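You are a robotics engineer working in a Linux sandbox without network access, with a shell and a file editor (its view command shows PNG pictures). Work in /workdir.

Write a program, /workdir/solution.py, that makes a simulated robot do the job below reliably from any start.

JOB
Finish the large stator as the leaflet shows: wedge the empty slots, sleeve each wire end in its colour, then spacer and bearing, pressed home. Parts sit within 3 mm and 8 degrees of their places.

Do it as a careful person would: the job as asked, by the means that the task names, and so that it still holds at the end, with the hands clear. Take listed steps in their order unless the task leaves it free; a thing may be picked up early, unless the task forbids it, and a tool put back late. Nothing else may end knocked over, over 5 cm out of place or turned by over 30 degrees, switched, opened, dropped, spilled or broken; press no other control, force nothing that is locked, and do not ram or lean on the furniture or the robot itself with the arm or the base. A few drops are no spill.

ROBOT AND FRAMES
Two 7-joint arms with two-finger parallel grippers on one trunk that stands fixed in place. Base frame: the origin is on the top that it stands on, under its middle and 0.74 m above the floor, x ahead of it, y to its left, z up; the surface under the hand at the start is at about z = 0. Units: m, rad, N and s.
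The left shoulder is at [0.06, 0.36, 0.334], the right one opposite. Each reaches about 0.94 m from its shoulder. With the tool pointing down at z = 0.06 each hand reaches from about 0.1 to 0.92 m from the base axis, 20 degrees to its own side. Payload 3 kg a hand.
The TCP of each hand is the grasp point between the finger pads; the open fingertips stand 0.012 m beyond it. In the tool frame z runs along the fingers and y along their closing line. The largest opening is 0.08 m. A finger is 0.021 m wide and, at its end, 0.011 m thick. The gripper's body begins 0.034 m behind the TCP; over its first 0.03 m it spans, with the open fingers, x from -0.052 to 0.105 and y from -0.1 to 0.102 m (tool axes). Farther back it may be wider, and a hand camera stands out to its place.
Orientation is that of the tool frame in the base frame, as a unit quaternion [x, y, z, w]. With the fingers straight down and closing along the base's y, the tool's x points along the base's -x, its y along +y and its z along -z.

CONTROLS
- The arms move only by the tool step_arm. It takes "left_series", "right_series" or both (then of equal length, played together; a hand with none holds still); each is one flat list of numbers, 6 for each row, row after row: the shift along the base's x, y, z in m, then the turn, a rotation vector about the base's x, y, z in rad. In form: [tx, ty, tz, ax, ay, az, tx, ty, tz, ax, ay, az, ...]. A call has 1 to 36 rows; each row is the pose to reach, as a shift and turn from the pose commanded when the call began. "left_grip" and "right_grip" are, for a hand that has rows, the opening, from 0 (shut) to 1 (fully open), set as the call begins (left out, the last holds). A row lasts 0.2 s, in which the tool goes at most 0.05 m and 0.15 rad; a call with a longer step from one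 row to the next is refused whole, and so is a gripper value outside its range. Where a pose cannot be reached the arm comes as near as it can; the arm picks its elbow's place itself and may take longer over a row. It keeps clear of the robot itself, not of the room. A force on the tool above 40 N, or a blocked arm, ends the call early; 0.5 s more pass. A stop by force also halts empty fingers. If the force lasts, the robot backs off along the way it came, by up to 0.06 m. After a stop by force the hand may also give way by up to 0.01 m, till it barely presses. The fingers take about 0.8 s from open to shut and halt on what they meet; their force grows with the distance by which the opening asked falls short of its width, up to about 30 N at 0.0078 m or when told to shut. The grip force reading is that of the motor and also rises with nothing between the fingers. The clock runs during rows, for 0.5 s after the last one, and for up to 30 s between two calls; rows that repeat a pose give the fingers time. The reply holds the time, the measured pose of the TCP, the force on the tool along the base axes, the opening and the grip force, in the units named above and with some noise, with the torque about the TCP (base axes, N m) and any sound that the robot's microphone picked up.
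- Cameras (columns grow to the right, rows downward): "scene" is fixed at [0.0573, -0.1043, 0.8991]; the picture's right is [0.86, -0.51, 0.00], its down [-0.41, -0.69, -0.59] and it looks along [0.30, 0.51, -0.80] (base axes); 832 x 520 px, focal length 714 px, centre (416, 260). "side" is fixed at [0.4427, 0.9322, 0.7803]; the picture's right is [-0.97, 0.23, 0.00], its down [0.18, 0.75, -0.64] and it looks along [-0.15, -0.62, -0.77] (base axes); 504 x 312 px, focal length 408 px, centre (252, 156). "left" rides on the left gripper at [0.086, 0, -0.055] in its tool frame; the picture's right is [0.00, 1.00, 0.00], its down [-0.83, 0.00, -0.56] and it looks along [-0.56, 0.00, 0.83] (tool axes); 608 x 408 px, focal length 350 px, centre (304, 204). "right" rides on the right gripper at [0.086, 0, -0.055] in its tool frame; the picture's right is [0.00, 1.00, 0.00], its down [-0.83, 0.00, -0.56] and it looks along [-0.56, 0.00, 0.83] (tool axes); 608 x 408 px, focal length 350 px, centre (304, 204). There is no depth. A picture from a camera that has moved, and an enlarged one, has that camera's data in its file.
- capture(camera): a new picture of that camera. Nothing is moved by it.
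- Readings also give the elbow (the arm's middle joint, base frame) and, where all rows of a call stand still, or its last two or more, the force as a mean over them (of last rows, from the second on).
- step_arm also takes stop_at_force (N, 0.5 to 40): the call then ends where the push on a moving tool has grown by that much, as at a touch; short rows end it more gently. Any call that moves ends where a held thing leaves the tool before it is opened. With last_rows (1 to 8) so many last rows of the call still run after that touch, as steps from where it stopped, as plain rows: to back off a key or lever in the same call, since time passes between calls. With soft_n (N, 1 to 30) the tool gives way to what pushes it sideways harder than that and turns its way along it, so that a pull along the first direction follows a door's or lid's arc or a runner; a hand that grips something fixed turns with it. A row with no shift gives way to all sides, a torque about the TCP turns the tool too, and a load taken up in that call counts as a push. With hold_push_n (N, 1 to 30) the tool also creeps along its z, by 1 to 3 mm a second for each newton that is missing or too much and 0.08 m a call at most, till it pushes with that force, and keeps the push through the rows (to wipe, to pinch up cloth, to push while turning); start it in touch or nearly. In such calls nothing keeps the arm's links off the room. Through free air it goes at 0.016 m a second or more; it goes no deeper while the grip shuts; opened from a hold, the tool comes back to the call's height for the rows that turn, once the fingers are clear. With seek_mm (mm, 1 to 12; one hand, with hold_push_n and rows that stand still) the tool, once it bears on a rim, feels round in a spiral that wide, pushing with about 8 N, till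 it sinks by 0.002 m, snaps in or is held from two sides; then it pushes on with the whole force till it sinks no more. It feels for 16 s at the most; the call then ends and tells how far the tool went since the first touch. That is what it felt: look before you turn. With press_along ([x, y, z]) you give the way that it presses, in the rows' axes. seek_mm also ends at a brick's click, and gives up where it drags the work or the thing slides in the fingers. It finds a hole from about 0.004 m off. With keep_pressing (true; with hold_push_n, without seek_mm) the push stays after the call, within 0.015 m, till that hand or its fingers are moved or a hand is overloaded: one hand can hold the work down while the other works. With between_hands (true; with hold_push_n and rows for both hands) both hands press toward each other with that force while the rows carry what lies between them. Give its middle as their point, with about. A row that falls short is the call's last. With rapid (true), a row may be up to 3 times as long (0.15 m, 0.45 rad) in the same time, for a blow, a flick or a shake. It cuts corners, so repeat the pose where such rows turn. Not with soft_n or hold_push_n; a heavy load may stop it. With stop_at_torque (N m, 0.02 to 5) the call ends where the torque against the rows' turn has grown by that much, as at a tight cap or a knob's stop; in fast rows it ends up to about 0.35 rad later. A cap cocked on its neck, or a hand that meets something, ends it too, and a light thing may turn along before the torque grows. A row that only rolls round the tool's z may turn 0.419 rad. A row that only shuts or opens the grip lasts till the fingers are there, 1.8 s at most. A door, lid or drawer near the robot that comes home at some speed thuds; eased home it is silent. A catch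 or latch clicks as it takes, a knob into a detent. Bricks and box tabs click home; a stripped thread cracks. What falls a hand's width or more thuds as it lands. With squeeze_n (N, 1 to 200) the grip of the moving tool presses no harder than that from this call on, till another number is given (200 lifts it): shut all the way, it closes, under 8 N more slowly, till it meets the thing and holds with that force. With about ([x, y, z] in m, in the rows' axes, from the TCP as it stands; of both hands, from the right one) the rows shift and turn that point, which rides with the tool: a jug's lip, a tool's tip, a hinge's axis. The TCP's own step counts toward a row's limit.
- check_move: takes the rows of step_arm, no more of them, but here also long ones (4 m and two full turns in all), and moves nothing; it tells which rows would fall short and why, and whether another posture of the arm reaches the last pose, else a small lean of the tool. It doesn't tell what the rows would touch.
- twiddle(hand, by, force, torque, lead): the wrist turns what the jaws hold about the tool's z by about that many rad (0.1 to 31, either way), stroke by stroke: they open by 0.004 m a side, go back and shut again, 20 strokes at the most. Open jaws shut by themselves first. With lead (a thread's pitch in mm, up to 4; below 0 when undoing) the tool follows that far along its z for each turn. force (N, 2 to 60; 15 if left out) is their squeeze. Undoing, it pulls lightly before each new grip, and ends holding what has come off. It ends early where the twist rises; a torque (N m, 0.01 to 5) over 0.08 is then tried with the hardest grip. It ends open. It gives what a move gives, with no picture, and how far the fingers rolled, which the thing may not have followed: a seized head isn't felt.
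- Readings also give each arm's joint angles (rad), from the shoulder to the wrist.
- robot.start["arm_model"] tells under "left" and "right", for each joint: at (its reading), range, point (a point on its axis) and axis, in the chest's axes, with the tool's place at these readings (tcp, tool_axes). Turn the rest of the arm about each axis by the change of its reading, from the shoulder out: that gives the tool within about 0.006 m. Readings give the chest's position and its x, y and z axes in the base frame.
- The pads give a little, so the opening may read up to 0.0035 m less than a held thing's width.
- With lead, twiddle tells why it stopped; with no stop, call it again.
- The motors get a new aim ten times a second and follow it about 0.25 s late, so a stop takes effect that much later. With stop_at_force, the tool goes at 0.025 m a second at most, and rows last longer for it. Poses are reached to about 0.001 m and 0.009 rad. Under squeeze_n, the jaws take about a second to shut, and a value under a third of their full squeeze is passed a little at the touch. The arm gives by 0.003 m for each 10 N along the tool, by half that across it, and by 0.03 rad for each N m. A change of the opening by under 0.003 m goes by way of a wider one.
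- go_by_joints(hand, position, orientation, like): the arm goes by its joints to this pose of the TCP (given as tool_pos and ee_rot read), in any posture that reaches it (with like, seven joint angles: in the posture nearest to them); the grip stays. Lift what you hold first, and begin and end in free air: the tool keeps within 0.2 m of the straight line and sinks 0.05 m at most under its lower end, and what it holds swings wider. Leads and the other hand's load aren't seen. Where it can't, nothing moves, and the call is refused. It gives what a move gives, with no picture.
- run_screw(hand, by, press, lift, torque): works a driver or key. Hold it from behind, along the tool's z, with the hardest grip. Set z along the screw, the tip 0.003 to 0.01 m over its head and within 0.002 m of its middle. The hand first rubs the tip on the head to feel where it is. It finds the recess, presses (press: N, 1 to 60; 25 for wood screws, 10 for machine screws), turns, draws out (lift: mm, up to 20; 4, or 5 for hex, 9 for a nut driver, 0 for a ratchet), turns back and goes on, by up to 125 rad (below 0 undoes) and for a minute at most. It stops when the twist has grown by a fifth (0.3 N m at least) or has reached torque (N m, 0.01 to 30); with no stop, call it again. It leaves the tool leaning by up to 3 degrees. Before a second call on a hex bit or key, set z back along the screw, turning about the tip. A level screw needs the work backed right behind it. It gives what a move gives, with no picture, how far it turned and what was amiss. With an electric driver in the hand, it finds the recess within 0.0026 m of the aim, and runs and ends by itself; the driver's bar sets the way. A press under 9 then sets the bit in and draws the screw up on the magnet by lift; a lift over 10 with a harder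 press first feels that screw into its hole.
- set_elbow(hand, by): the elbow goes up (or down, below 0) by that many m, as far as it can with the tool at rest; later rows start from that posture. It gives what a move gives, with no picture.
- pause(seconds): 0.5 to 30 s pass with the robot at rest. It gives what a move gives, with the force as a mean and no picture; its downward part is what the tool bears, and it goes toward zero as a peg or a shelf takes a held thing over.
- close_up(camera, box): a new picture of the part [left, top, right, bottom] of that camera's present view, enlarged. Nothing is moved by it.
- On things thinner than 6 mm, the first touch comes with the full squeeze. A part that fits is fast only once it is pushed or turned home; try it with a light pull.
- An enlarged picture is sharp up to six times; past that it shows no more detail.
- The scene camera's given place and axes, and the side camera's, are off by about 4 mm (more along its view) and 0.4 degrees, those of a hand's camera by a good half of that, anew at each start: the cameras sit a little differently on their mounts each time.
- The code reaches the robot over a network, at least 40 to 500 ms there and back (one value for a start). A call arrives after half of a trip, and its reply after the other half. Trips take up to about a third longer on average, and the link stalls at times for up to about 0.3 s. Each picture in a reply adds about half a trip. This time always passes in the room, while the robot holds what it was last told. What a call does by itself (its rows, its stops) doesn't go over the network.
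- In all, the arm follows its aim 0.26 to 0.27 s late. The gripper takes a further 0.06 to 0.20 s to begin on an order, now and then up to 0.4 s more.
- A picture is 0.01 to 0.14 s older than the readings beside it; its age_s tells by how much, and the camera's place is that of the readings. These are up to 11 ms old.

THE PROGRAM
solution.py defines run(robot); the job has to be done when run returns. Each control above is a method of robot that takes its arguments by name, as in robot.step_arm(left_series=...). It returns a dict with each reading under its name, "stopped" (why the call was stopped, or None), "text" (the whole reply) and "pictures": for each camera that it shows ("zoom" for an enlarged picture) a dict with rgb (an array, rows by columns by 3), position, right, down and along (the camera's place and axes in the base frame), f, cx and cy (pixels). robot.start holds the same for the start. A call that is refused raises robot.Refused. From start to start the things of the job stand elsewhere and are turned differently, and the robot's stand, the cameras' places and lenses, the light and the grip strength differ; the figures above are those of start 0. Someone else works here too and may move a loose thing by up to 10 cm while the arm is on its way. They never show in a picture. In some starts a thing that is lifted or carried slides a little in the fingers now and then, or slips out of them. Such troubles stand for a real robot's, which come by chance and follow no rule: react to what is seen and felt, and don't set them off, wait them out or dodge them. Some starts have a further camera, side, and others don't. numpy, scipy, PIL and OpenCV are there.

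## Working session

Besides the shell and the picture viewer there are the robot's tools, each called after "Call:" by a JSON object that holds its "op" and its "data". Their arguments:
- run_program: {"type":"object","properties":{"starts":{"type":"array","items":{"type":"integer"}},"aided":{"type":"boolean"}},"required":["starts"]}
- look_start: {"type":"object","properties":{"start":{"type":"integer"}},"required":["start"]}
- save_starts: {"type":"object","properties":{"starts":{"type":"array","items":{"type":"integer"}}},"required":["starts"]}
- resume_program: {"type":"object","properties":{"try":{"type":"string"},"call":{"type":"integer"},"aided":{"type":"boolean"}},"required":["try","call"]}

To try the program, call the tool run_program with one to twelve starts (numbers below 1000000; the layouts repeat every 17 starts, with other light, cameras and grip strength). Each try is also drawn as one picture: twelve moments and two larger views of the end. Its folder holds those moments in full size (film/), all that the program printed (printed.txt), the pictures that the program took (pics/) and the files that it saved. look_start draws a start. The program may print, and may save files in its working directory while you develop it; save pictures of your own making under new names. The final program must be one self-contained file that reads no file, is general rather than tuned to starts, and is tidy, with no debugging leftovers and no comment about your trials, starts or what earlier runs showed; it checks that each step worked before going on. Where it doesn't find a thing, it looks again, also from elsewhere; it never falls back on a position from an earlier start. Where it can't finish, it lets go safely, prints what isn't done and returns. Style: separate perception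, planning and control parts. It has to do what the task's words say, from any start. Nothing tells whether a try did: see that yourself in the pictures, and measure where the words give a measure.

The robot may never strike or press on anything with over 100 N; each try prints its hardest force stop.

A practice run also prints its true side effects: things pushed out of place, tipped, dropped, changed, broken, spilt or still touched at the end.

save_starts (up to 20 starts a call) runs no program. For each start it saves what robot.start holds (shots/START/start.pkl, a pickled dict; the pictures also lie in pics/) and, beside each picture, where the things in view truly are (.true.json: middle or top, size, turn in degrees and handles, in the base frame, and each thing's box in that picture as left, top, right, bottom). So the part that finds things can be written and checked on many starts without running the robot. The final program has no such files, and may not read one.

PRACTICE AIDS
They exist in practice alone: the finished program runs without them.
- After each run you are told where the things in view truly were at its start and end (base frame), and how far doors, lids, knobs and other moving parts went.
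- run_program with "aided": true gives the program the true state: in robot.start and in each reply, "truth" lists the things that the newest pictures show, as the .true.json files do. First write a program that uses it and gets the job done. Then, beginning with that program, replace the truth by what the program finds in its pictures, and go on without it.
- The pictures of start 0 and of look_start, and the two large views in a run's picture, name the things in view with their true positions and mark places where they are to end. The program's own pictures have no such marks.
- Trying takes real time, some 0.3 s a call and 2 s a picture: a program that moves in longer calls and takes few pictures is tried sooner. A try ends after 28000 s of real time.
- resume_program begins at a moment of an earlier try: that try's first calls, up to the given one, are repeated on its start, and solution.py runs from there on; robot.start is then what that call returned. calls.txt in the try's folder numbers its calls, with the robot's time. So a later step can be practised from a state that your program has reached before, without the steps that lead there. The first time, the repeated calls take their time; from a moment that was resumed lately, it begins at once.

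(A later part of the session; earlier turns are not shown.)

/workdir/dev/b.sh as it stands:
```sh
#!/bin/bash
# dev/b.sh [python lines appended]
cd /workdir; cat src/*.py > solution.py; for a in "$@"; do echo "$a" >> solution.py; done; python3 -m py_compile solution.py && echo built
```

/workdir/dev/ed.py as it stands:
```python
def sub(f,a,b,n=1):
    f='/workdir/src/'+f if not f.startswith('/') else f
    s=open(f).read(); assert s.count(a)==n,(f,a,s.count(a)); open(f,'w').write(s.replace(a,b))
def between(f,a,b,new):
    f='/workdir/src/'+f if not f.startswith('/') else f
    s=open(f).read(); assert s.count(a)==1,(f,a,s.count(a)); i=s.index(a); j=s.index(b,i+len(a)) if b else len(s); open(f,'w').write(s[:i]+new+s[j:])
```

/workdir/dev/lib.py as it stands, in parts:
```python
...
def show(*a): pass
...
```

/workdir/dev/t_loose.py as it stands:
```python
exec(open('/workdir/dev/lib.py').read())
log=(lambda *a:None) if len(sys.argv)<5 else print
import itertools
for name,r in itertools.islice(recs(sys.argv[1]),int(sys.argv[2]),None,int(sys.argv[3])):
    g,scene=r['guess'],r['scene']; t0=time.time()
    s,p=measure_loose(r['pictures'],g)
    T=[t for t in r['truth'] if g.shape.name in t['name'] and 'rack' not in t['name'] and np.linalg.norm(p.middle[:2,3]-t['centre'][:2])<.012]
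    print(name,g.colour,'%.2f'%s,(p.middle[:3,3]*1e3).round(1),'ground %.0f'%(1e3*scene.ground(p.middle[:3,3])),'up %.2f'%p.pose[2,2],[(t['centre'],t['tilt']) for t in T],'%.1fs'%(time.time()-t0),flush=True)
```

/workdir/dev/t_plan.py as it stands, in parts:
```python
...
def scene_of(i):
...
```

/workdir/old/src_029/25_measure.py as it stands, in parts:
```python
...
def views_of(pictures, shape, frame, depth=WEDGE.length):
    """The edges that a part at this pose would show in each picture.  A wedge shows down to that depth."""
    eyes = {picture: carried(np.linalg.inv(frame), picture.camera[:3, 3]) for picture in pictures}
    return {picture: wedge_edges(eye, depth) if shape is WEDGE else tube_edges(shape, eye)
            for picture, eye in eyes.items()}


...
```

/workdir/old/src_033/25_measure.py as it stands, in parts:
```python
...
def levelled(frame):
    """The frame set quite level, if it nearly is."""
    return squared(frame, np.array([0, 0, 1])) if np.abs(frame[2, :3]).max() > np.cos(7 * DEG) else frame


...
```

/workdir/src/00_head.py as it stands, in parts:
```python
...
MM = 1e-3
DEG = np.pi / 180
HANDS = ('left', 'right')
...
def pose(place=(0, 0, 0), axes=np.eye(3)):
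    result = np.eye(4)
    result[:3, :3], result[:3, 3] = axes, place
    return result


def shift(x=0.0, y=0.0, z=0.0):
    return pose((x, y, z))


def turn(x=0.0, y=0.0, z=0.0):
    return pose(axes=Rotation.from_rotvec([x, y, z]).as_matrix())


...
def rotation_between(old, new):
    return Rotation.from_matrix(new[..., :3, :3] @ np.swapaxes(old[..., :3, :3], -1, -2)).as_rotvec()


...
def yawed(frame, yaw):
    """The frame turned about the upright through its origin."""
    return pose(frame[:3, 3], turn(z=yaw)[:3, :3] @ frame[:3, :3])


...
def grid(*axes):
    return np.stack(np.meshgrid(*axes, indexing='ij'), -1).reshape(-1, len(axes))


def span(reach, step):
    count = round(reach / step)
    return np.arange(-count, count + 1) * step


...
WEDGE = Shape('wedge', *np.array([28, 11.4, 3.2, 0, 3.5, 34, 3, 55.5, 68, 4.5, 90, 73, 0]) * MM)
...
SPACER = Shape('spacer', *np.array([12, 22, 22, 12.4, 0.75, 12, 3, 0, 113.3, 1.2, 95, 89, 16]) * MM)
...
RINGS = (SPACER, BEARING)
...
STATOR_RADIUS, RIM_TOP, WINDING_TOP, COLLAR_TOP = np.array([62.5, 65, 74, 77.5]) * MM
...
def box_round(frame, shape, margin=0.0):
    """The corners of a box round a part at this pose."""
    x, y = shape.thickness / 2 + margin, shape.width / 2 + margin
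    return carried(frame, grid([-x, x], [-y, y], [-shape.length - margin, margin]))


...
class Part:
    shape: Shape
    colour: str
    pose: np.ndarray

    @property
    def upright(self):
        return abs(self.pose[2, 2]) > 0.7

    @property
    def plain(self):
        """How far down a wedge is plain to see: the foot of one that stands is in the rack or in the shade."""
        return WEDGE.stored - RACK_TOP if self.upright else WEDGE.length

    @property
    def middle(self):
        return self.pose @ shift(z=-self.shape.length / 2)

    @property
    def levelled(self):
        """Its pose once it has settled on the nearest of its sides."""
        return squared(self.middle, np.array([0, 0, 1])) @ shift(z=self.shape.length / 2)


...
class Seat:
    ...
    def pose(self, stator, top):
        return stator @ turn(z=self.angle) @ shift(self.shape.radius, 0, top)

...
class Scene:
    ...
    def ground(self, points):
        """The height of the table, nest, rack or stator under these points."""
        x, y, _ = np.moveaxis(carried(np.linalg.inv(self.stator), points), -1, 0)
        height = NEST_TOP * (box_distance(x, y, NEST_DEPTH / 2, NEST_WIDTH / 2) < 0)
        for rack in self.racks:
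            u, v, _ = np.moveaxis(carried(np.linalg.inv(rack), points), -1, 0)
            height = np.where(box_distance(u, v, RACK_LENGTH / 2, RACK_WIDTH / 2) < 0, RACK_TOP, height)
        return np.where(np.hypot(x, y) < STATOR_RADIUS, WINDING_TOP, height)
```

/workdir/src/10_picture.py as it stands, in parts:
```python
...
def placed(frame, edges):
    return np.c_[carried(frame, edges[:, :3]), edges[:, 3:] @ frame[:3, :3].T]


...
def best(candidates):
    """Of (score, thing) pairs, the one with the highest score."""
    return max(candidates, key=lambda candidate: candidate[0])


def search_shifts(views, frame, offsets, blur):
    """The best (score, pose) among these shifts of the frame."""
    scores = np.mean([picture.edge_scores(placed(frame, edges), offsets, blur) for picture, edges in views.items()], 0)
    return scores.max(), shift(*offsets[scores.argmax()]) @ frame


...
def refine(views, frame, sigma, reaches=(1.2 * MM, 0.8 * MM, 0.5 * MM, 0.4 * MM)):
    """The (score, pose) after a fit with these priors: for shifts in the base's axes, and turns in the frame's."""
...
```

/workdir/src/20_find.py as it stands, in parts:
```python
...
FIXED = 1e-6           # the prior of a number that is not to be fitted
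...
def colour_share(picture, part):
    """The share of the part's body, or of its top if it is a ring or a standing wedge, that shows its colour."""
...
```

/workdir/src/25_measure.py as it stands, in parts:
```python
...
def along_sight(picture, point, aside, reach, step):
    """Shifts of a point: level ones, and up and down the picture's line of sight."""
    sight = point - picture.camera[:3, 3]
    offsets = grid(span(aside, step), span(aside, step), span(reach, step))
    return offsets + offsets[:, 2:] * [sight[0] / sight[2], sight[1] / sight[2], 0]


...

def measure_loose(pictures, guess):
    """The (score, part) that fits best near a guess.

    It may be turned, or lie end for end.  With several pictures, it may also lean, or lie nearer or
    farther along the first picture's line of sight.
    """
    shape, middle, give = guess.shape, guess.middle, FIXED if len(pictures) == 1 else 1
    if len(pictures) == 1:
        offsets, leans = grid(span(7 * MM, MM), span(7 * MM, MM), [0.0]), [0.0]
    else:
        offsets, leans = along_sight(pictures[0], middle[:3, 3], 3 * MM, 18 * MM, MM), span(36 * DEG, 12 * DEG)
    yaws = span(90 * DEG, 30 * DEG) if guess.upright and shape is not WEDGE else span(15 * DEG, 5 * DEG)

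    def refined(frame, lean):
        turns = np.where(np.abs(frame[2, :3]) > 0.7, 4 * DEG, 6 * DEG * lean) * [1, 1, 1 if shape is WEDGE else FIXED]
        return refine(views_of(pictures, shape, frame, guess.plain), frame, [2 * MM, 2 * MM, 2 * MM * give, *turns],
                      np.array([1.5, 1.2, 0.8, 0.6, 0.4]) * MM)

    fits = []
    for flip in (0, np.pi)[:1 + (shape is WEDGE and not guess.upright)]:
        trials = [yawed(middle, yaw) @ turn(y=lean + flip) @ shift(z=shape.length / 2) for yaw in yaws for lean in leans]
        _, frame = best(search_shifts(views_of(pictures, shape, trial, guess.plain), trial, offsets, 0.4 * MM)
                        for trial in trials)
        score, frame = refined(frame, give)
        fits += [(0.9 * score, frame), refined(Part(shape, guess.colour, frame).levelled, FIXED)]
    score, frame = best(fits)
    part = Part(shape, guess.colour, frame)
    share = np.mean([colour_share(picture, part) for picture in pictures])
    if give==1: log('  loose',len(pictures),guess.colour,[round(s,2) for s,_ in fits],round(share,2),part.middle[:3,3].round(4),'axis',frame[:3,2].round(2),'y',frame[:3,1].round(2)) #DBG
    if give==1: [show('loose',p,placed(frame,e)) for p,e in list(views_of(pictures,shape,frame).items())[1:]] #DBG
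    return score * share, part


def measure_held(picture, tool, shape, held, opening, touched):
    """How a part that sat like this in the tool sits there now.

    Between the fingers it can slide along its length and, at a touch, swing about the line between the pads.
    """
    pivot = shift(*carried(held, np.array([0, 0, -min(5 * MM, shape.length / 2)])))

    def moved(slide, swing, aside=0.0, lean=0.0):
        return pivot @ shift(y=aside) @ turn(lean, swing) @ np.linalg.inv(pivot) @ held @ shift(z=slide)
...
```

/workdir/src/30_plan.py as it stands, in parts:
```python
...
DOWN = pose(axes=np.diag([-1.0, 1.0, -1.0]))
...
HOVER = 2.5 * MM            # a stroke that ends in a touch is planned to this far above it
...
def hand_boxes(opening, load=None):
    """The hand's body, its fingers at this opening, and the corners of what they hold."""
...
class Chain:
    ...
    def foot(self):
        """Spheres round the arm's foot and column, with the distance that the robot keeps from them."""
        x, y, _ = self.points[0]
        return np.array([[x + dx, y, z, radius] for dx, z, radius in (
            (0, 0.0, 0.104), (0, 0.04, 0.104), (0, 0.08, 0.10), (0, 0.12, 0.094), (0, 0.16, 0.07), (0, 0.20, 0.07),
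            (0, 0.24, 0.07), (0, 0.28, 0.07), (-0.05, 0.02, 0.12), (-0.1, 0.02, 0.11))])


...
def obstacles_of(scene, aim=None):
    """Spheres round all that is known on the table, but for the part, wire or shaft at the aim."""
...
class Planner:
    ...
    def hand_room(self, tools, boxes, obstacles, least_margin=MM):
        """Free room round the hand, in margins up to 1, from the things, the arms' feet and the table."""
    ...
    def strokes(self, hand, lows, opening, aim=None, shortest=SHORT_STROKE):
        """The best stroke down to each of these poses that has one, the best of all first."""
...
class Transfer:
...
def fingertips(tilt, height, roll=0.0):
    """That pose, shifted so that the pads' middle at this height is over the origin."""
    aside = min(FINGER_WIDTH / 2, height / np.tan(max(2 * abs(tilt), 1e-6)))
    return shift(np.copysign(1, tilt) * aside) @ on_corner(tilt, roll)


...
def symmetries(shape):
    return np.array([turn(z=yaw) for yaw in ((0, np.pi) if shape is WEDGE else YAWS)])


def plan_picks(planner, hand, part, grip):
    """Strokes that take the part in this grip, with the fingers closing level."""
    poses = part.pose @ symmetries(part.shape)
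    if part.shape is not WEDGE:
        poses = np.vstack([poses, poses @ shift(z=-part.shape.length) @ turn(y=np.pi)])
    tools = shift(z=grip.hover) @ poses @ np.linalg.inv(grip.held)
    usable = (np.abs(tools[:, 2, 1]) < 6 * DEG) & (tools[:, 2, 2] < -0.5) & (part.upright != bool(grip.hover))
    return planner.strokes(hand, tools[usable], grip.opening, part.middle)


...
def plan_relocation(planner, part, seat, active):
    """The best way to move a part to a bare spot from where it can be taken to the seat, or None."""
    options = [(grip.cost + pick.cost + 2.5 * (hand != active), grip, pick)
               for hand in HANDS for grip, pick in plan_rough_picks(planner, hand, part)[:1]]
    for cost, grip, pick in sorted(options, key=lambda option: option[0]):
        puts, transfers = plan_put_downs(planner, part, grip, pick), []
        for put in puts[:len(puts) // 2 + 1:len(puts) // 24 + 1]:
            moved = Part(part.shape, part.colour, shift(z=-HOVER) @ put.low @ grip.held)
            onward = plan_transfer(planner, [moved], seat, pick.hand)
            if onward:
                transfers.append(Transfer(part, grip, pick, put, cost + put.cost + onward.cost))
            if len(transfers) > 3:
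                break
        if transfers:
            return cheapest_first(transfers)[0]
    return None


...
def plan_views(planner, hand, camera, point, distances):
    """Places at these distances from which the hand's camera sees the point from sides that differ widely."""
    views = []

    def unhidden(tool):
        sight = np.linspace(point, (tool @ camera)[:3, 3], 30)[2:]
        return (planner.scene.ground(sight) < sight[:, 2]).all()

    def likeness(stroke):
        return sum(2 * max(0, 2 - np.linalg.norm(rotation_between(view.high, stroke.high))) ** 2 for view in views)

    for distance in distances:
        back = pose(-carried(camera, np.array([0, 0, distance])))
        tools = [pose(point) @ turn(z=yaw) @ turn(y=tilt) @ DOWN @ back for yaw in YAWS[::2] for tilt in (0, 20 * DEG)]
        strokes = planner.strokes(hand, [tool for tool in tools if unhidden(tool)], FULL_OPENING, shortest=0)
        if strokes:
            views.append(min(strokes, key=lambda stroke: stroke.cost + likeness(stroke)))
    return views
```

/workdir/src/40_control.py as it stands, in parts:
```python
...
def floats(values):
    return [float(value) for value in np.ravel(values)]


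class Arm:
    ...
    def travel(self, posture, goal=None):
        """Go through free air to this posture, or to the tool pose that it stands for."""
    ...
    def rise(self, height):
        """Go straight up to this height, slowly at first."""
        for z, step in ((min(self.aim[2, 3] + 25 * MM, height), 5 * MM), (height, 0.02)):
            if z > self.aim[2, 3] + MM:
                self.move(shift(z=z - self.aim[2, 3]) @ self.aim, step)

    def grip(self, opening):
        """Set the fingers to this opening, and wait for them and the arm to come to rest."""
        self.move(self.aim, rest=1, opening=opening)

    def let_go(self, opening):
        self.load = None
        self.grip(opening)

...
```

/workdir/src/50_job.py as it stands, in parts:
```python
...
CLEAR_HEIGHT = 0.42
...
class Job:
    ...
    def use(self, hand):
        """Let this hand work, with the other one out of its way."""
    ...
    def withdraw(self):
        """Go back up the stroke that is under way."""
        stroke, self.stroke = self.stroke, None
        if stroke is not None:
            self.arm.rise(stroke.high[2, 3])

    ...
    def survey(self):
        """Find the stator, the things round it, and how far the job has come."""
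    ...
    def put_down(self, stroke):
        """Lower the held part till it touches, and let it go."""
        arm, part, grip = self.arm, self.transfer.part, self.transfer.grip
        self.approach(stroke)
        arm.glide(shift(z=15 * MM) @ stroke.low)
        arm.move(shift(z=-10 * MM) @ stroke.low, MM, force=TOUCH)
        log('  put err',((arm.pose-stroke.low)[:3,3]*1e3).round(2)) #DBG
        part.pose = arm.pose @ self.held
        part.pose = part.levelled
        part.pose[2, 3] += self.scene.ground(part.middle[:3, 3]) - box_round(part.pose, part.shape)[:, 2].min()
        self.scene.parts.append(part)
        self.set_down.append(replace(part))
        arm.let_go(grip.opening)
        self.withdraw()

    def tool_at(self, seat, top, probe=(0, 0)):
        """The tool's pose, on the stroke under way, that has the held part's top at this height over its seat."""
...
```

View /tmp/v1.png

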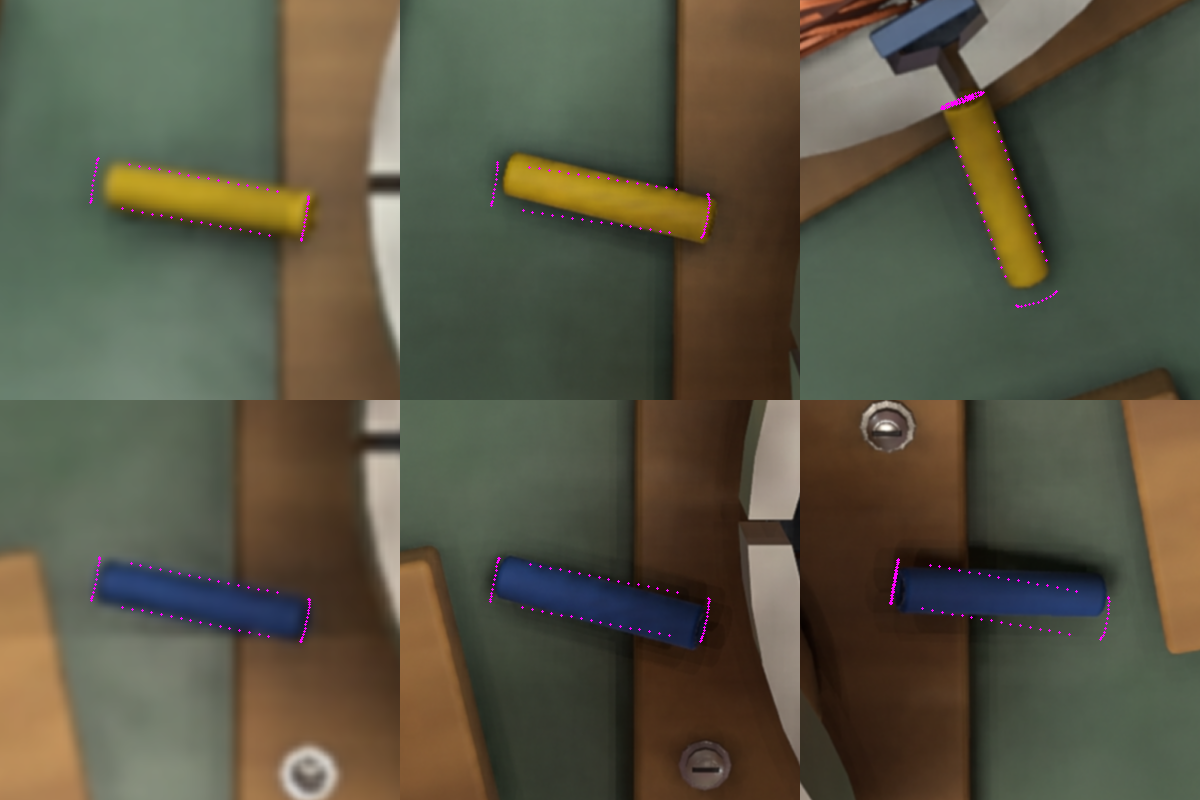

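```bash
cd /workdir; cat > /tmp/e2.py <<'E'
exec(open('/workdir/dev/ed.py').read())
between('25_measure.py',"def measure_loose(","def measure_held(",'''def measure_loose(pictures, guess):
    """The (score, part) that fits best near a guess.

    It may be turned, or lie end for end.  With several pictures, it may also lean, or lie nearer or
    farther along the first picture's line of sight.
    """
    shape, deep = guess.shape, len(pictures) > 1
    yaw_step, lean_step = 30 * DEG if guess.upright and shape is not WEDGE else 5 * DEG, 12 * DEG * deep

    def searched(frame, steps, aside, rise, size):
        """The best pose within so many steps of yaw and lean, all steps being of this size."""
        middle = frame @ shift(z=-shape.length / 2)
        offsets = along_sight(pictures[0], middle[:3, 3], aside, rise * deep, size * MM)
        trials = [yawed(middle, yaw) @ turn(y=lean) @ shift(z=shape.length / 2)
                  for yaw, lean in np.unique(grid(span(steps, 1), span(steps, 1)) * size * [yaw_step, lean_step], axis=0)]
        return best(search_shifts(views_of(pictures, shape, trial, guess.plain), trial, offsets, size * 0.6 * MM)
                    for trial in trials)[1]

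    def refined(frame, lean):
        turns = np.where(np.abs(frame[2, :3]) > 0.7, 4 * DEG, lean) * [1, 1, 1 if shape is WEDGE else FIXED]
        sigma = [2 * MM, 2 * MM, 2 * MM if deep else FIXED, *turns]
        return refine(views_of(pictures, shape, frame, guess.plain), frame, sigma, np.array([1.5, 1.2, 0.8, 0.6, 0.4]) * MM)

    fits = []
    for flip in (0, np.pi)[:1 + (shape is WEDGE and not guess.upright)]:
        frame = guess.middle @ turn(y=flip) @ shift(z=shape.length / 2)
        frame = searched(frame, 3, (3 if deep else 7) * MM, 18 * MM, 1)
        if deep:
            score, frame = refined(searched(frame, 3, MM, 3 * MM, 0.5), 6 * DEG)
            fits.append((0.9 * score, frame))
        fits.append(refined(Part(shape, guess.colour, frame).levelled, FIXED))
    score, frame = best(fits)
    part = Part(shape, guess.colour, frame)
    share = np.mean([colour_share(picture, part) for picture in pictures])
    if deep: log('  loose',len(pictures),guess.colour,[round(s,2) for s,_ in fits],round(share,2),part.middle[:3,3].round(4),'axis',frame[:3,2].round(2),'y',frame[:3,1].round(2)) #DBG
    if deep: [show('loose',p,placed(frame,e)) for p,e in list(views_of(pictures,shape,frame).items())[1:]] #DBG
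    return score * share, part


''')
sub('30_plan.py',"key=lambda stroke: stroke.cost + likeness(stroke)))","key=lambda stroke: stroke.cost + likeness(stroke) + 4 * stroke.low[2, 0]))")
E
python3 /tmp/e2.py; python3 - <<'E'
exec(open('/workdir/dev/lib.py').read())
for tilt in (0,20*DEG):
    t=turn(y=tilt)@DOWN; print(t[2,0], t[:3,:3]@np.array([-.56,0,.83]))
E
sed -i 's/^log=.*/L=[]; log=lambda *a:L.append(a)/; s/^    print(name,/    print(L[-1][3] if len(r["pictures"])>1 else "",name[9:-6],/' dev/t_loose.py;  (python3 dev/t_loose.py '033*/r*_loose' 0 2 > /tmp/l0.txt 2>&1 &  python3 dev/t_loose.py '033*/r*_loose' 1 2 > /tmp/l1.txt 2>&1; wait); cat /tmp/l0.txt /tmp/l1.txt | sed 's/  */ /g; s/\[ /[/g; s/ \]/]/g' | sed -E 's/^(\[[^]]*\]) (.*)/\2 \1/' | sort | cut -c1-150
```

```text
0.0 [ 0.56  0.   -0.83]
0.34202014332566866 [ 0.242  0.    -0.971]
 7/r068 brass 0.89 [121.3 273.4 6.] ground 0 up 1.00 [([0.122, 0.273, 0.006], 0)] 0.2s
 7/r075 brass 0.91 [122.8 273.6 6.] ground 0 up 1.00 [([0.122, 0.273, 0.006], 0)] 0.3s
0/r015 white 0.10 [295.9 401.1 5.3] ground 0 up -0.53 [] 7.9s [0.28, 0.23, 0.3, 0.21]
0/r017 white 0.08 [344.2 449.1 -1.4] ground 0 up -0.50 [] 6.3s [0.23, 0.15, 0.21, 0.22]
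0/r020 white 0.77 [372.5 504.8 20.] ground 16 up 1.00 [([0.372, 0.505, 0.02], 0)] 2.8s [0.66, 0.77]
0/r036 blue 0.48 [384.1 290.7 8.5] ground 0 up 0.35 [([0.384, 0.291, 0.008], 109)] 5.4s [0.48, 0.44]
0/r047 blue 0.50 [384.2 290.6 8.2] ground 0 up 0.33 [([0.384, 0.291, 0.008], 109)] 4.5s [0.5, 0.4]
0/r058 blue 0.51 [380.7 289.5 7.9] ground 0 up 0.31 [([0.381, 0.29, 0.008], 107)] 4.9s [0.51, 0.48]
0/r069 blue 0.50 [380.6 289.5 7.6] ground 0 up 0.31 [([0.381, 0.29, 0.008], 107)] 4.4s [0.5, 0.48]
0/r087 blue 0.08 [378.1 317.8 31.1] ground 74 up 1.00 [] 6.9s [0.21, 0.24]
0/r090 blue 0.09 [377.2 364.5 61.5] ground 74 up -0.25 [] 3.9s [0.28, 0.19]
1/r015 white 0.70 [254.7 594.6 13.7] ground 0 up 1.00 [([0.254, 0.593, 0.014], 0)] 3.0s [0.7, 0.54]
1/r032 yellow 0.77 [406.1 245.2 29.1] ground 16 up 1.00 [([0.406, 0.245, 0.03], 0)] 6.7s [0.7, 0.78]
1/r043 yellow 0.74 [406.3 245. 29.2] ground 16 up 1.00 [([0.406, 0.245, 0.03], 0)] 6.3s [0.66, 0.74]
2/r015 white 0.68 [349. 500.2 13.6] ground 0 up 1.00 [([0.348, 0.499, 0.014], 0)] 2.4s [0.68, 0.59]
2/r031 blue 0.76 [395.5 284.6 15.8] ground 0 up 1.00 [([0.396, 0.284, 0.016], 0)] 4.7s [0.69, 0.77]
3/r036 red 0.75 [436. 274.2 2.5] ground 0 up -0.00 [([0.436, 0.274, 0.003], 90)] 3.6s [0.68, 0.75]
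3/r062 brass 0.28 [355.8 183.8 5.1] ground 7 up 1.00 [] 4.3s [0.23, 0.28]
3/r064 brass 0.21 [263.6 183.3 0.7] ground 7 up 0.99 [] 4.2s [0.24, 0.21]
3/r067 brass 0.83 [375.6 244.5 5.1] ground 0 up 1.00 [([0.376, 0.245, 0.006], 0)] 4.3s [0.74, 0.83]
4/r015 white 0.87 [342.5 481.9 1.9] ground 0 up 0.00 [([0.342, 0.482, 0.002], 90)] 6.7s [0.83, 0.87, 0.7, 0.8]
4/r024 white 0.84 [341.9 481.8 3.4] ground 0 up 0.00 [([0.342, 0.482, 0.002], 90)] 5.7s [0.82, 0.84, 0.7, 0.76]
4/r033 white 0.81 [342. 482.1 2.9] ground 0 up -0.00 [([0.342, 0.482, 0.002], 90)] 6.6s [0.81, 0.81, 0.67, 0.74]
4/r054 red 0.08 [305.3 396.5 4.7] ground 74 up 0.93 [] 5.8s [0.27, 0.09]
6/r015 white 0.82 [360.7 284.6 2.6] ground 0 up 0.00 [([0.361, 0.284, 0.002], 90)] 7.4s [0.82, 0.81, 0.75, 0.76]
6/r024 white 0.83 [360.7 284.5 3.1] ground 0 up 0.00 [([0.361, 0.284, 0.002], 90)] 7.0s [0.83, 0.82, 0.75, 0.76]
6/r033 white 0.92 [360.6 284.5 1.2] ground 0 up 0.00 [([0.361, 0.284, 0.002], 90)] 6.5s [0.83, 0.92, 0.74, 0.82]
6/r050 yellow 0.15 [298.7 30.7 15.2] ground 0 up 0.80 [([0.301, 0.035, 0.007], 76)] 6.3s [0.27, 0.04]
6/r054 yellow 0.50 [301.4 33.4 9.] ground 0 up -0.00 [([0.301, 0.035, 0.007], 76)] 5.1s [0.47, 0.5]
6/r067 yellow 0.53 [300. 35.1 6.8] ground 0 up 0.29 [([0.3, 0.035, 0.007], 76)] 5.1s [0.53, 0.5]
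7/r019 white 0.94 [327.4 312.2 1.4] ground 0 up 0.00 [([0.327, 0.313, 0.002], 90)] 7.6s [0.85, 0.94, 0.7, 0.77]
7/r043 blue 0.69 [172.5 82.1 2.7] ground 0 up -0.00 [([0.172, 0.082, 0.003], 90)] 4.8s [0.63, 0.69]
8/r015 white 0.93 [295.4 257.4 3.5] ground 0 up 0.00 [([0.296, 0.257, 0.002], 90)] 7.1s [0.83, 0.93, 0.74, 0.82]
8/r024 white 0.93 [295.6 257.3 2.2] ground 0 up -0.00 [([0.296, 0.257, 0.002], 90)] 8.2s [0.84, 0.93, 0.72, 0.8]
8/r046 yellow 0.69 [408.5 -19.3 4.] ground 0 up -0.00 [([0.409, -0.019, 0.003], 90)] 5.4s [0.64, 0.69]
8/r099 brass 0.27 [408.6 104.7 -1.6] ground 7 up -0.41 [] 4.5s [0.32, 0.14]
8/r101 brass 0.22 [406.7 233.7 5.5] ground 7 up 0.99 [] 5.1s [0.22, 0.21]
8/r104 brass 0.27 [315.2 467.5 11.8] ground 16 up 1.00 [] 5.8s [0.23, 0.27]
8/r108 brass 0.08 [377.6 107.3 29.4] ground 7 up 0.93 [] 5.1s [0.22, 0.21]
8/r110 brass 0.19 [313.3 233.1 -3.9] ground 7 up 1.00 [] 5.5s [0.21, 0.23]
```

```bash
cd /workdir; cat > /tmp/e3.py <<'E'
exec(open('/workdir/dev/ed.py').read())
between('25_measure.py',"def measure_loose(","def measure_held(",'''def measure_loose(pictures, guess):
    """The (score, part) that fits best near a guess, which rests on the ground.

    It may be turned, or lie end for end.  With several pictures, it may also lean, or lie nearer or
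    farther along the first picture's line of sight.
    """
    shape, deep = guess.shape, len(pictures) > 1
    yaw_step = 30 * DEG if guess.upright and shape is not WEDGE else 5 * DEG

    def searched(frame, aside, rise, lean_step, size=1.0):
        """The best pose within three steps of yaw and lean, all steps being of this size."""
        middle = frame @ shift(z=-shape.length / 2)
        offsets = along_sight(pictures[0], middle[:3, 3], aside, rise, size * MM)
        trials = [yawed(middle, yaw) @ turn(y=lean) @ shift(z=shape.length / 2)
                  for yaw, lean in np.unique(grid(span(3, 1), span(3, 1)) * size * [yaw_step, lean_step], axis=0)]
        return best(search_shifts(views_of(pictures, shape, trial, guess.plain), trial, offsets, size * 0.6 * MM)
                    for trial in trials)[1]

    def refined(frame, rise, lean):
        turns = np.where(np.abs(frame[2, :3]) > 0.7, 4 * DEG, lean) * [1, 1, 1 if shape is WEDGE else FIXED]
        return refine(views_of(pictures, shape, frame, guess.plain), frame, [2 * MM, 2 * MM, rise, *turns],
                      np.array([1.5, 1.2, 0.8, 0.6, 0.4]) * MM)

    fits = []
    for flip in (0, np.pi)[:1 + (shape is WEDGE and not guess.upright)]:
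        start = guess.middle @ turn(y=flip) @ shift(z=shape.length / 2)
        frame = searched(start, 3 * MM, 2 * MM, 0) if deep else searched(start, 7 * MM, 0, 0)
        score, frame = refined(frame, 0.3 * MM if deep else FIXED, FIXED)
        fits.append((score, Part(shape, guess.colour, frame)))
        if deep:
            frame = searched(searched(start, 3 * MM, 18 * MM, 12 * DEG), MM, 3 * MM, 12 * DEG, 0.5)
            score, frame = refined(frame, 2 * MM, 6 * DEG)
            fits.append((0.9 * score, Part(shape, guess.colour, frame, leaning=abs(frame[2, 2]) < np.cos(8 * DEG))))
    score, part = best(fits)
    share = np.mean([colour_share(picture, part) for picture in pictures])
    if deep: log('  loose',len(pictures),guess.colour,[round(s,2) for s,_ in fits],round(share,2),part.middle[:3,3].round(4),'axis',part.pose[:3,2].round(2),'y',part.pose[:3,1].round(2),part.leaning) #DBG
    if deep: [show('loose',p,placed(part.pose,e)) for p,e in list(views_of(pictures,shape,part.pose).items())[1:]] #DBG
    return score * share, part if part.leaning else replace(part, pose=part.levelled)


''')
sub('00_head.py',"    pose: np.ndarray\n\n    @property\n    def upright","    pose: np.ndarray\n    leaning: bool = False      # it rests on something else than the ground, and its pose is not sure\n\n    @property\n    def upright")
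sub('00_head.py',"""        return np.where(np.hypot(x, y) < STATOR_RADIUS, WINDING_TOP, height)
""","""        return np.where(np.hypot(x, y) < STATOR_RADIUS, WINDING_TOP, height)

    def laid_down(self, part, frame):
        \"\"\"The part as it comes to rest when it is let go at this pose, close over the ground.\"\"\"
        part = Part(part.shape, part.colour, frame)
        drop = box_round(part.levelled, part.shape)[:, 2].min() - self.ground(part.middle[:3, 3])
        return replace(part, pose=shift(z=-drop) @ part.levelled)
""")
between('50_job.py',"        part.pose = arm.pose @ self.held\n","        arm.let_go(grip.opening)\n        self.withdraw()\n\n    def tool_at","""        part = self.scene.laid_down(part, arm.pose @ self.held)
        self.scene.parts.append(part)
        self.set_down.append(replace(part))
""")
sub('30_plan.py',"moved = Part(part.shape, part.colour, shift(z=-HOVER) @ put.low @ grip.held)","moved = planner.scene.laid_down(part, put.low @ grip.held)")
sub('30_plan.py',"""    poses = part.pose @ symmetries(part.shape)
    if part.shape is not WEDGE:""","""    if part.leaning:
        return []
    poses = part.pose @ symmetries(part.shape)
    if part.shape is not WEDGE:""")
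E
python3 /tmp/e3.py; sed -i "s/'up %.2f'%p.pose\[2,2\],/'up %.2f'%p.pose[2,2],'LEAN'*bool(p.leaning),/" dev/t_loose.py; (python3 dev/t_loose.py '033*/r*_loose' 0 2 > /tmp/l0.txt 2>&1 &  python3 dev/t_loose.py '033*/r*_loose' 1 2 > /tmp/l1.txt 2>&1; wait); cat /tmp/l0.txt /tmp/l1.txt | sed 's/  */ /g; s/\[ /[/g; s/ \]/]/g' | sed -E 's/^(\[[^]]*\]) (.*)/\2 \1/' | sort | grep -v -E "brass 0.[0-2]| 0\.0[0-9] \[" | cut -c1-150
```

```text
 7/r068 brass 0.89 [121.3 273.4 6.] ground 0 up 1.00 [([0.122, 0.273, 0.006], 0)] 0.2s
 7/r075 brass 0.91 [122.8 273.6 6.] ground 0 up 1.00 [([0.122, 0.273, 0.006], 0)] 0.3s
0/r015 white 0.10 [295.9 401.1 5.3] ground 0 up -0.53 LEAN [] 7.5s [0.28, 0.28, 0.21, 0.3]
0/r020 white 0.66 [372. 504.6 19.9] ground 16 up 1.00 [([0.372, 0.505, 0.02], 0)] 2.8s [0.45, 0.66]
0/r036 blue 0.48 [384.1 290.7 8.5] ground 0 up 0.35 LEAN [([0.384, 0.291, 0.008], 109)] 4.7s [0.43, 0.48]
0/r047 blue 0.50 [384.2 290.6 8.2] ground 0 up 0.33 LEAN [([0.384, 0.291, 0.008], 109)] 4.8s [0.38, 0.5]
0/r058 blue 0.51 [380.7 289.5 7.9] ground 0 up 0.31 LEAN [([0.381, 0.29, 0.008], 107)] 4.1s [0.46, 0.51]
0/r069 blue 0.50 [380.6 289.5 7.6] ground 0 up 0.31 LEAN [([0.381, 0.29, 0.008], 107)] 4.4s [0.44, 0.5]
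1/r015 white 0.79 [254.1 593.4 13.9] ground 0 up 1.00 [([0.254, 0.593, 0.014], 0)] 3.2s [0.79, 0.7]
1/r032 yellow 0.77 [406.1 245.2 29.3] ground 16 up 1.00 [([0.406, 0.245, 0.03], 0)] 6.3s [0.78, 0.7]
1/r043 yellow 0.74 [406.3 245.1 29.3] ground 16 up 1.00 [([0.406, 0.245, 0.03], 0)] 6.4s [0.74, 0.66]
2/r015 white 0.71 [347.9 499.3 13.3] ground 0 up 1.00 [([0.348, 0.499, 0.014], 0)] 2.5s [0.71, 0.68]
2/r031 blue 0.76 [395.5 284.6 15.8] ground 0 up 1.00 [([0.396, 0.284, 0.016], 0)] 6.0s [0.77, 0.69]
3/r067 brass 0.88 [375.9 244.9 5.8] ground 0 up 1.00 [([0.376, 0.245, 0.006], 0)] 4.7s [0.88, 0.74]
4/r033 white 0.81 [342. 482.1 2.9] ground 0 up -0.00 LEAN [([0.342, 0.482, 0.002], 90)] 6.6s [0.7, 0.81, 0.77, 0.67]
6/r015 white 0.82 [360.7 284.6 2.6] ground 0 up 0.00 LEAN [([0.361, 0.284, 0.002], 90)] 7.0s [0.79, 0.82, 0.76, 0.75]
6/r024 white 0.83 [360.7 284.5 3.1] ground 0 up 0.00 LEAN [([0.361, 0.284, 0.002], 90)] 6.7s [0.79, 0.83, 0.75, 0.75]
6/r033 white 0.93 [360.6 284.5 1.3] ground 0 up -0.00 [([0.361, 0.284, 0.002], 90)] 6.4s [0.93, 0.83, 0.8, 0.74]
6/r050 yellow 0.15 [298.7 30.7 15.2] ground 0 up 0.80 LEAN [([0.301, 0.035, 0.007], 76)] 5.3s [0.08, 0.27]
6/r054 yellow 0.47 [301.4 34.3 6.4] ground 0 up -0.19 LEAN [([0.301, 0.035, 0.007], 76)] 4.9s [0.45, 0.47]
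6/r067 yellow 0.53 [300. 35.1 6.8] ground 0 up 0.29 LEAN [([0.3, 0.035, 0.007], 76)] 4.7s [0.46, 0.53]
7/r019 white 0.94 [327.4 312.2 1.5] ground 0 up -0.00 [([0.327, 0.313, 0.002], 90)] 7.0s [0.94, 0.85, 0.82, 0.7]
7/r043 blue 0.69 [172.6 82. 2.9] ground 0 up -0.00 [([0.172, 0.082, 0.003], 90)] 4.9s [0.69, 0.63]
8/r024 white 0.95 [295.7 257.4 3.3] ground 0 up -0.00 [([0.296, 0.257, 0.002], 90)] 7.0s [0.95, 0.84, 0.81, 0.72]
8/r046 yellow 0.69 [408.5 -19.3 4.1] ground 0 up -0.00 [([0.409, -0.019, 0.003], 90)] 4.9s [0.69, 0.64]
```

```bash
cd /workdir; cat > /tmp/e4.py <<'E'
exec(open('/workdir/dev/ed.py').read())
between('25_measure.py',"def measure_loose(","def measure_held(",'''def measure_loose(pictures, guess):
    """The (score, part) that fits best near a guess, which rests on the ground.

    It may be turned, or lie end for end.  With several pictures, it may also lean, or lie nearer or
    farther along the first picture's line of sight.
    """
    shape, deep = guess.shape, len(pictures) > 1
    steps = np.array([30 if guess.upright and shape is not WEDGE else 5, 12 * deep]) * DEG      # of yaw and lean

    def searched(frame, aside, rise, size):
        """The best pose within three steps of yaw and lean, all steps being of this size."""
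        middle = frame @ shift(z=-shape.length / 2)
        offsets = along_sight(pictures[0], middle[:3, 3], aside, rise, size * MM)
        trials = [yawed(middle, yaw) @ turn(y=lean) @ shift(z=shape.length / 2)
                  for yaw, lean in np.unique(grid(span(3, 1), span(3, 1)) * size * steps, axis=0)]
        return best(search_shifts(views_of(pictures, shape, trial, guess.plain), trial, offsets, size * 0.6 * MM)
                    for trial in trials)[1]

    def fitted(flip):
        frame, give = guess.middle @ turn(y=flip) @ shift(z=shape.length / 2), 1 if deep else FIXED
        frame = searched(searched(frame, 3 * MM, 18 * MM, 1), MM, 3 * MM, 0.5) if deep else searched(frame, 7 * MM, 0, 1)
        turns = np.where(np.abs(frame[2, :3]) > 0.7, 4 * DEG, 6 * DEG * give) * [1, 1, 1 if shape is WEDGE else FIXED]
        return refine(views_of(pictures, shape, frame, guess.plain), frame, [2 * MM, 2 * MM, 2 * MM * give, *turns],
                      np.array([1.5, 1.2, 0.8, 0.6, 0.4]) * MM)

    fits = [fitted(flip) for flip in (0, np.pi)[:1 + (shape is WEDGE and not guess.upright)]]
    score, frame = best(fits)
    part = Part(shape, guess.colour, frame)
    share = np.mean([colour_share(picture, part) for picture in pictures])
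    aloft = not part.upright and part.middle[2, 3] > guess.middle[2, 3] + 2.5 * MM
    part.leaning = aloft or frame[:3, 2] @ part.levelled[:3, 2] < np.cos(8 * DEG)
    if deep: log('  loose',len(pictures),guess.colour,[round(s,2) for s,_ in fits],round(share,2),part.middle[:3,3].round(4),'axis',part.pose[:3,2].round(2),'y',part.pose[:3,1].round(2),part.leaning) #DBG
    if deep: [show('loose',p,placed(part.pose,e)) for p,e in list(views_of(pictures,shape,part.pose).items())[1:]] #DBG
    return score * share, part if part.leaning else replace(part, pose=part.levelled)


''')
E
python3 /tmp/e4.py; (python3 dev/t_loose.py '033*/r*_loose' 0 2 > /tmp/l0.txt 2>&1 &  python3 dev/t_loose.py '033*/r*_loose' 1 2 > /tmp/l1.txt 2>&1; wait); cat /tmp/l0.txt /tmp/l1.txt | sed 's/  */ /g; s/\[ /[/g; s/ \]/]/g' | sed -E 's/^(\[[^]]*\]) (.*)/\2 \1/' | sort | grep  "\[(" | awk '{print $1,$2,$3,$10,$11}' | sed 's/\[(.*//' | paste - - - ; (python3 dev/t_plan.py 3 7 12 > /tmp/p0.txt 2>&1 & python3 dev/t_plan.py 15 5 1 > /tmp/p1.txt 2>&1; wait); cat /tmp/p0.txt /tmp/p1.txt
```

```text
7/r068 brass 0.89 1.00 	7/r075 brass 0.91 1.00 	0/r020 white 0.73 1.00 
0/r036 blue 0.53 0.35 LEAN	0/r047 blue 0.56 0.33 LEAN	0/r058 blue 0.57 0.31 LEAN
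0/r069 blue 0.55 0.31 LEAN	1/r015 white 0.78 1.00 	1/r032 yellow 0.77 1.00 
1/r043 yellow 0.74 1.00 	2/r015 white 0.76 1.00 	2/r031 blue 0.76 1.00 
3/r036 red 0.75 0.00 	3/r067 brass 0.82 1.00 	4/r015 white 0.92 0.00 
4/r024 white 0.91 -0.00 	4/r033 white 0.90 -0.00 	6/r015 white 0.91 0.00 
6/r024 white 0.92 -0.00 	6/r033 white 0.92 -0.00 	6/r050 yellow 0.17 0.80 LEAN
6/r054 yellow 0.52 -0.19 LEAN	6/r067 yellow 0.59 0.29 LEAN	7/r019 white 0.95 0.00 
7/r043 blue 0.70 0.00 	8/r015 white 0.92 -0.00 	8/r024 white 0.94 -0.00 
8/r046 yellow 0.71 -0.00 		
3 [0, 180, 90, 270] S1111 park2 whi:R0t 4.0 11 whi:R6t 1.2 11 whi:R30 2.2 12 RELwhi:R46t 3.3 12 whi:R-0 0.8 11 bla:R0 0.3 11 red:R0 1.1 22 yel:R0 0.8 11 blu:R0 1.0 22 bra:R0 0.6 11 pr0 0.0 ste:R0 0.1 11 pr0 0.0 38s
7 [90, 0, 180, 270] S1111 park2 whi:R6 3.7 11 whi:R-6t 1.6 22 whi:R12 2.1 12s whi:R23 3.6 22s bla:R0 1.5 22 red:R6 1.3 22 yel:R0 0.1 11 blu:R0 0.9 22 brass:NONE pr0 0.0 ste:R0 0.2 11 pr0 0.0 42s
12 [180, 0, 270, 90] S1111 whi:L18 2.4 11 whi:L12 1.6 11 whi:L18t 2.3 11 whi:L30 2.8 11 bla:L12 1.9 11 red:L18 2.2 11 yel:L12 1.8 11 blu:L23 2.4 11 RELbra:L8 4.5 11 bra:L0 1.3 11 pl0 1.2 ste:L12 4.8 22s pl12 0.2 55s
15 [0, 180, 90, 270] S1111 whi:L23 2.9 11 park3 whi:R0t 4.1 11 whi:R0 1.3 11s whi:R0t 0.6 12 yel:R0 0.6 11 blu:R0 0.1 11 RELbra:R12 2.2 11 bra:R-0 0.1 11 pr0 0.0 ste:R0 0.2 11 pr0 0.0 48s
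5 [0, 180, 90, 270] S1111 whi:L0 1.3 11 whi:L18t 1.9 11 whi:L18t 1.8 11 whi:L30 2.7 11 bla:L0 0.3 11 red:L0 1.3 11 yel:L0 0.5 11 blu:L0 0.2 11 bra:L0 0.3 11 pl0 0.2 ste:L0 0.3 11 pl0 0.2 31s
1 [180, 0, 270, 90] S1111 whi:L18 2.7 11 whi:L18t 2.1 11 whi:L18t 2.6 11 whi:L40 3.2 11 bla:L0 0.5 11 red:L6 1.4 11 yel:L12 1.5 11 blu:L0 0.7 11 bra:L12 1.8 11 pl0 1.2 ste:L40 3.2 11 pl12 0.3 37s
```

```bash
cd /workdir; cat > /tmp/t7.py <<'E'
exec(open('/workdir/dev/t_plan.py').read().split("if __name__")[0])
sc=scene_of(7); pl=Planner(start(7),sc)
print([(p.colour,p.pose[:2,3].round(3)) for p in sc.parts], sc.stator[:2,3], [r[:2,3] for r in sc.racks], pl.chains['left'].points[0],pl.chains['right'].points[0])
sc.parts=[p for p in sc.parts if p.shape in RINGS]; part=sc.parts[0] if sc.parts[0].shape is SPACER else sc.parts[1]
for s in sc.seats[:8]: s.state='home'
ob=obstacles_of(sc,part.middle)
for hand in HANDS:
  print(hand)
  for tilt in range(-80,81,10):
    row=''
    tools=[shift(*part.middle[:2,3],.0025)@turn(z=yaw*DEG)@fingertips(tilt*DEG,.008) for yaw in range(0,360,10)]
    room=pl.hand_room(np.array(tools),hand_boxes(.032),ob)
    ok={s.index for s in pl.strokes(hand,tools,.032,part.middle)}
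    print('%4d'%tilt,''.join('#' if k in ok else 'o' if r>.3 else '+' if r>0 else '-' if r>-1 else '.' for k,r in enumerate(room)))
E
python3 /tmp/t7.py; ls runs/033_start7/ | head -20 | tr '\n' ' '
```

```text
[('red', array([0.141, 0.064])), ('yellow', array([ 0.187, -0.001])), ('blue', array([0.118, 0.097])), ('black', array([0.164, 0.031])), ('white', array([0.272, 0.431])), ('white', array([0.277, 0.392])), ('white', array([0.283, 0.352])), ('white', array([0.288, 0.312])), ('brass', array([0.126, 0.256])), ('steel', array([0.347, 0.344]))] [0.31 0.17] [array([0.28 , 0.372]), array([0.152, 0.048])] [0.06  0.36  0.334] [ 0.06  -0.36   0.334]
left
 -80 ....................................
 -70 ....................................
 -60 ....................................
 -50 ....................................
 -40 ....................................
 -30 .........---+----...................
 -20 ..........-----.....................
 -10 ....................................
   0 ....................................
  10 ....................................
  20 ....................................
  30 ....................................
  40 ....................................
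  50 ...........................--...----
  60 ..........................---.......
  70 ....................................
  80 ....................................
right
 -80 ....................................
 -70 ....................................
 -60 ....................................
 -50 ....................................
 -40 ....................................
 -30 .........---+----...................
 -20 ..........-----.....................
 -10 ....................................
   0 ....................................
  10 ....................................
  20 ....................................
  30 ....................................
  40 ....................................
  50 ...........................--...----
  60 ..........................---.......
  70 ....................................
  80 ....................................
calls.txt d001_survey.jpg d002_calib.jpg d003_calib.jpg d004_calib.jpg d005_calib.jpg d006_calib.jpg d007_calib.jpg d008_calib.jpg d009_calib.jpg d010_part.jpg d011_part.jpg d012_setback.jpg d013_survey.jpg d014_calib.jpg d015_calib.jpg d016_calib.jpg d017_calib.jpg d018_search.jpg d019_loose.jpg 
```

View /workdir/runs/033_start7/d001_survey.jpg

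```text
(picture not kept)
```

```bash
cd /workdir; cat > dev/x_foot.py <<'E'
def run(robot):
    job=Job(robot); pl=job.planner
    for arm in job.arms.values(): arm.rise(CLEAR_HEIGHT)
    job.survey(); sc=job.scene
    part=[p for p in sc.parts if p.shape is SPACER][0]; c=part.middle[:3,3]; foot=pl.chains['left'].points[0]
    out=np.r_[c[:2]-foot[:2],0]; r0=np.linalg.norm(out); out/=r0; az=np.arctan2(out[1],out[0]); log('spacer',c,r0,az/DEG)
    full=pl.feet.copy()
    for hand in ('left','right'):
        job.use(hand); arm=job.arm; arm.grip(.032)
        for flip,tilts in ((0,(20,35,50,65)),(np.pi,(-20,-35,-50))):
            for tilt in tilts:
                for dyaw in (0,-15,15):
                    pl.feet=full.copy(); pl.feet[:,3]-=.012
                    tool=shift(c[0],c[1],.0025)@turn(z=az+flip+dyaw*DEG)@fingertips(tilt*DEG,.008)
                    far=shift(*(out*.02+[0,0,.03]))@tool
                    S=pl.strokes(hand,[far],.032,part.middle,shortest=0)
                    room=pl.hand_room(np.array([tool]),hand_boxes(.032),obstacles_of(sc,part.middle))[0]
                    if not S: log(hand,flip>0,tilt,dyaw,'no stroke',round(room-.8,2)); continue
                    try:
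                        arm.travel(S[0].posture,S[0].high)
                    except Exception as e: log(hand,flip>0,tilt,dyaw,'travel',e); continue
                    goals=[shift(*(out*d))@tool for d in np.arange(.02,-.0201,-.002)]
                    rows=[np.r_[g[:3,3]-arm.aim[:3,3],rotation_between(arm.aim,g)] for g in goals]
                    rep=robot.check_move(**{hand+'_series':floats(rows)})
                    log(hand,flip>0,tilt,dyaw,'room',round(room-.8,2),rep['text'][:420].replace('\n',' '))
        pl.feet=full.copy()
E
dev/b.sh "$(cat dev/x_foot.py)"
```

```text
built
```

Call:
{"op": "run_program", "data": {"starts": [7]}}

```text
start 7: the program crashed; ended at 82 s after 41 calls; force stops 0; side effects: none; picture: runs/034_start7/film.png
truly, at the start (base frame, m): red sleeve middle [0.141, 0.064, 0.03], turned -55.0 degrees; yellow sleeve middle [0.187, -0.001, 0.03], turned -55.0 degrees; blue sleeve middle [0.118, 0.097, 0.03], turned -55.0 degrees; black sleeve middle [0.164, 0.031, 0.03], turned -55.0 degrees; slot wedge middle [0.272, 0.431, 0.02], turned -82.0 degrees; slot wedge middle [0.277, 0.392, 0.02], turned -82.0 degrees; slot wedge middle [0.283, 0.352, 0.02], turned -82.0 degrees; slot wedge middle [0.288, 0.312, 0.02], turned -82.0 degrees; brass spacer middle [0.126, 0.256, 0.006], turned -32.0 degrees; shielded bearing middle [0.347, 0.344, 0.005], turned 73.0 degrees; stator leaflet middle [0.524, 0.142, 0.133], turned -88.0 degrees; wedge rack middle [0.28, 0.372, 0.008], turned -82.0 degrees; folded blue shorts middle [0.28, 0.683, 0.024], turned -89.0 degrees; large stator middle [0.31, 0.17, 0.061], turned -90.0 degrees; folded grey shorts middle [0.274, 0.674, 0.008], turned -91.0 degrees
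truly, at the end (base frame, m): red sleeve middle [0.141, 0.064, 0.03], turned -55.0 degrees; yellow sleeve middle [0.187, -0.001, 0.03], turned -55.0 degrees; blue sleeve middle [0.118, 0.097, 0.03], turned -55.0 degrees; black sleeve middle [0.164, 0.031, 0.03], turned -55.0 degrees; slot wedge middle [0.288, 0.312, 0.02], turned -82.0 degrees; shielded bearing middle [0.347, 0.344, 0.005], turned 73.0 degrees; large stator middle [0.31, 0.17, 0.061], turned -90.0 degrees; sleeve rack middle [0.152, 0.048, 0.014], turned -55.0 degrees; wedge rack middle [0.28, 0.372, 0.008], turned -82.0 degrees; stator leaflet middle [0.524, 0.142, 0.133], turned -88.0 degrees; cover screw middle [0.455, -0.435, 0.041], turned -90.0 degrees; ceiling fan motor leaflet middle [0.587, -0.48, 0.133], turned -90.0 degrees
Traceback (most recent call last):
  File "solution.py", line 1938, in run
    job.use(hand); arm=job.arm; arm.grip(.032)
    ~~~~~~~^^^^^^
  File "solution.py", line 1520, in use
    self.arm.travel(PARKED[self.arm.hand])
    ~~~~~~~~~~~~~~~^^^^^^^^^^^^^^^^^^^^^^^
  File "solution.py", line 1398, in travel
    raise Setback('there is no clear way for the arm')
<run_path>.Setback: there is no clear way for the arm
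```

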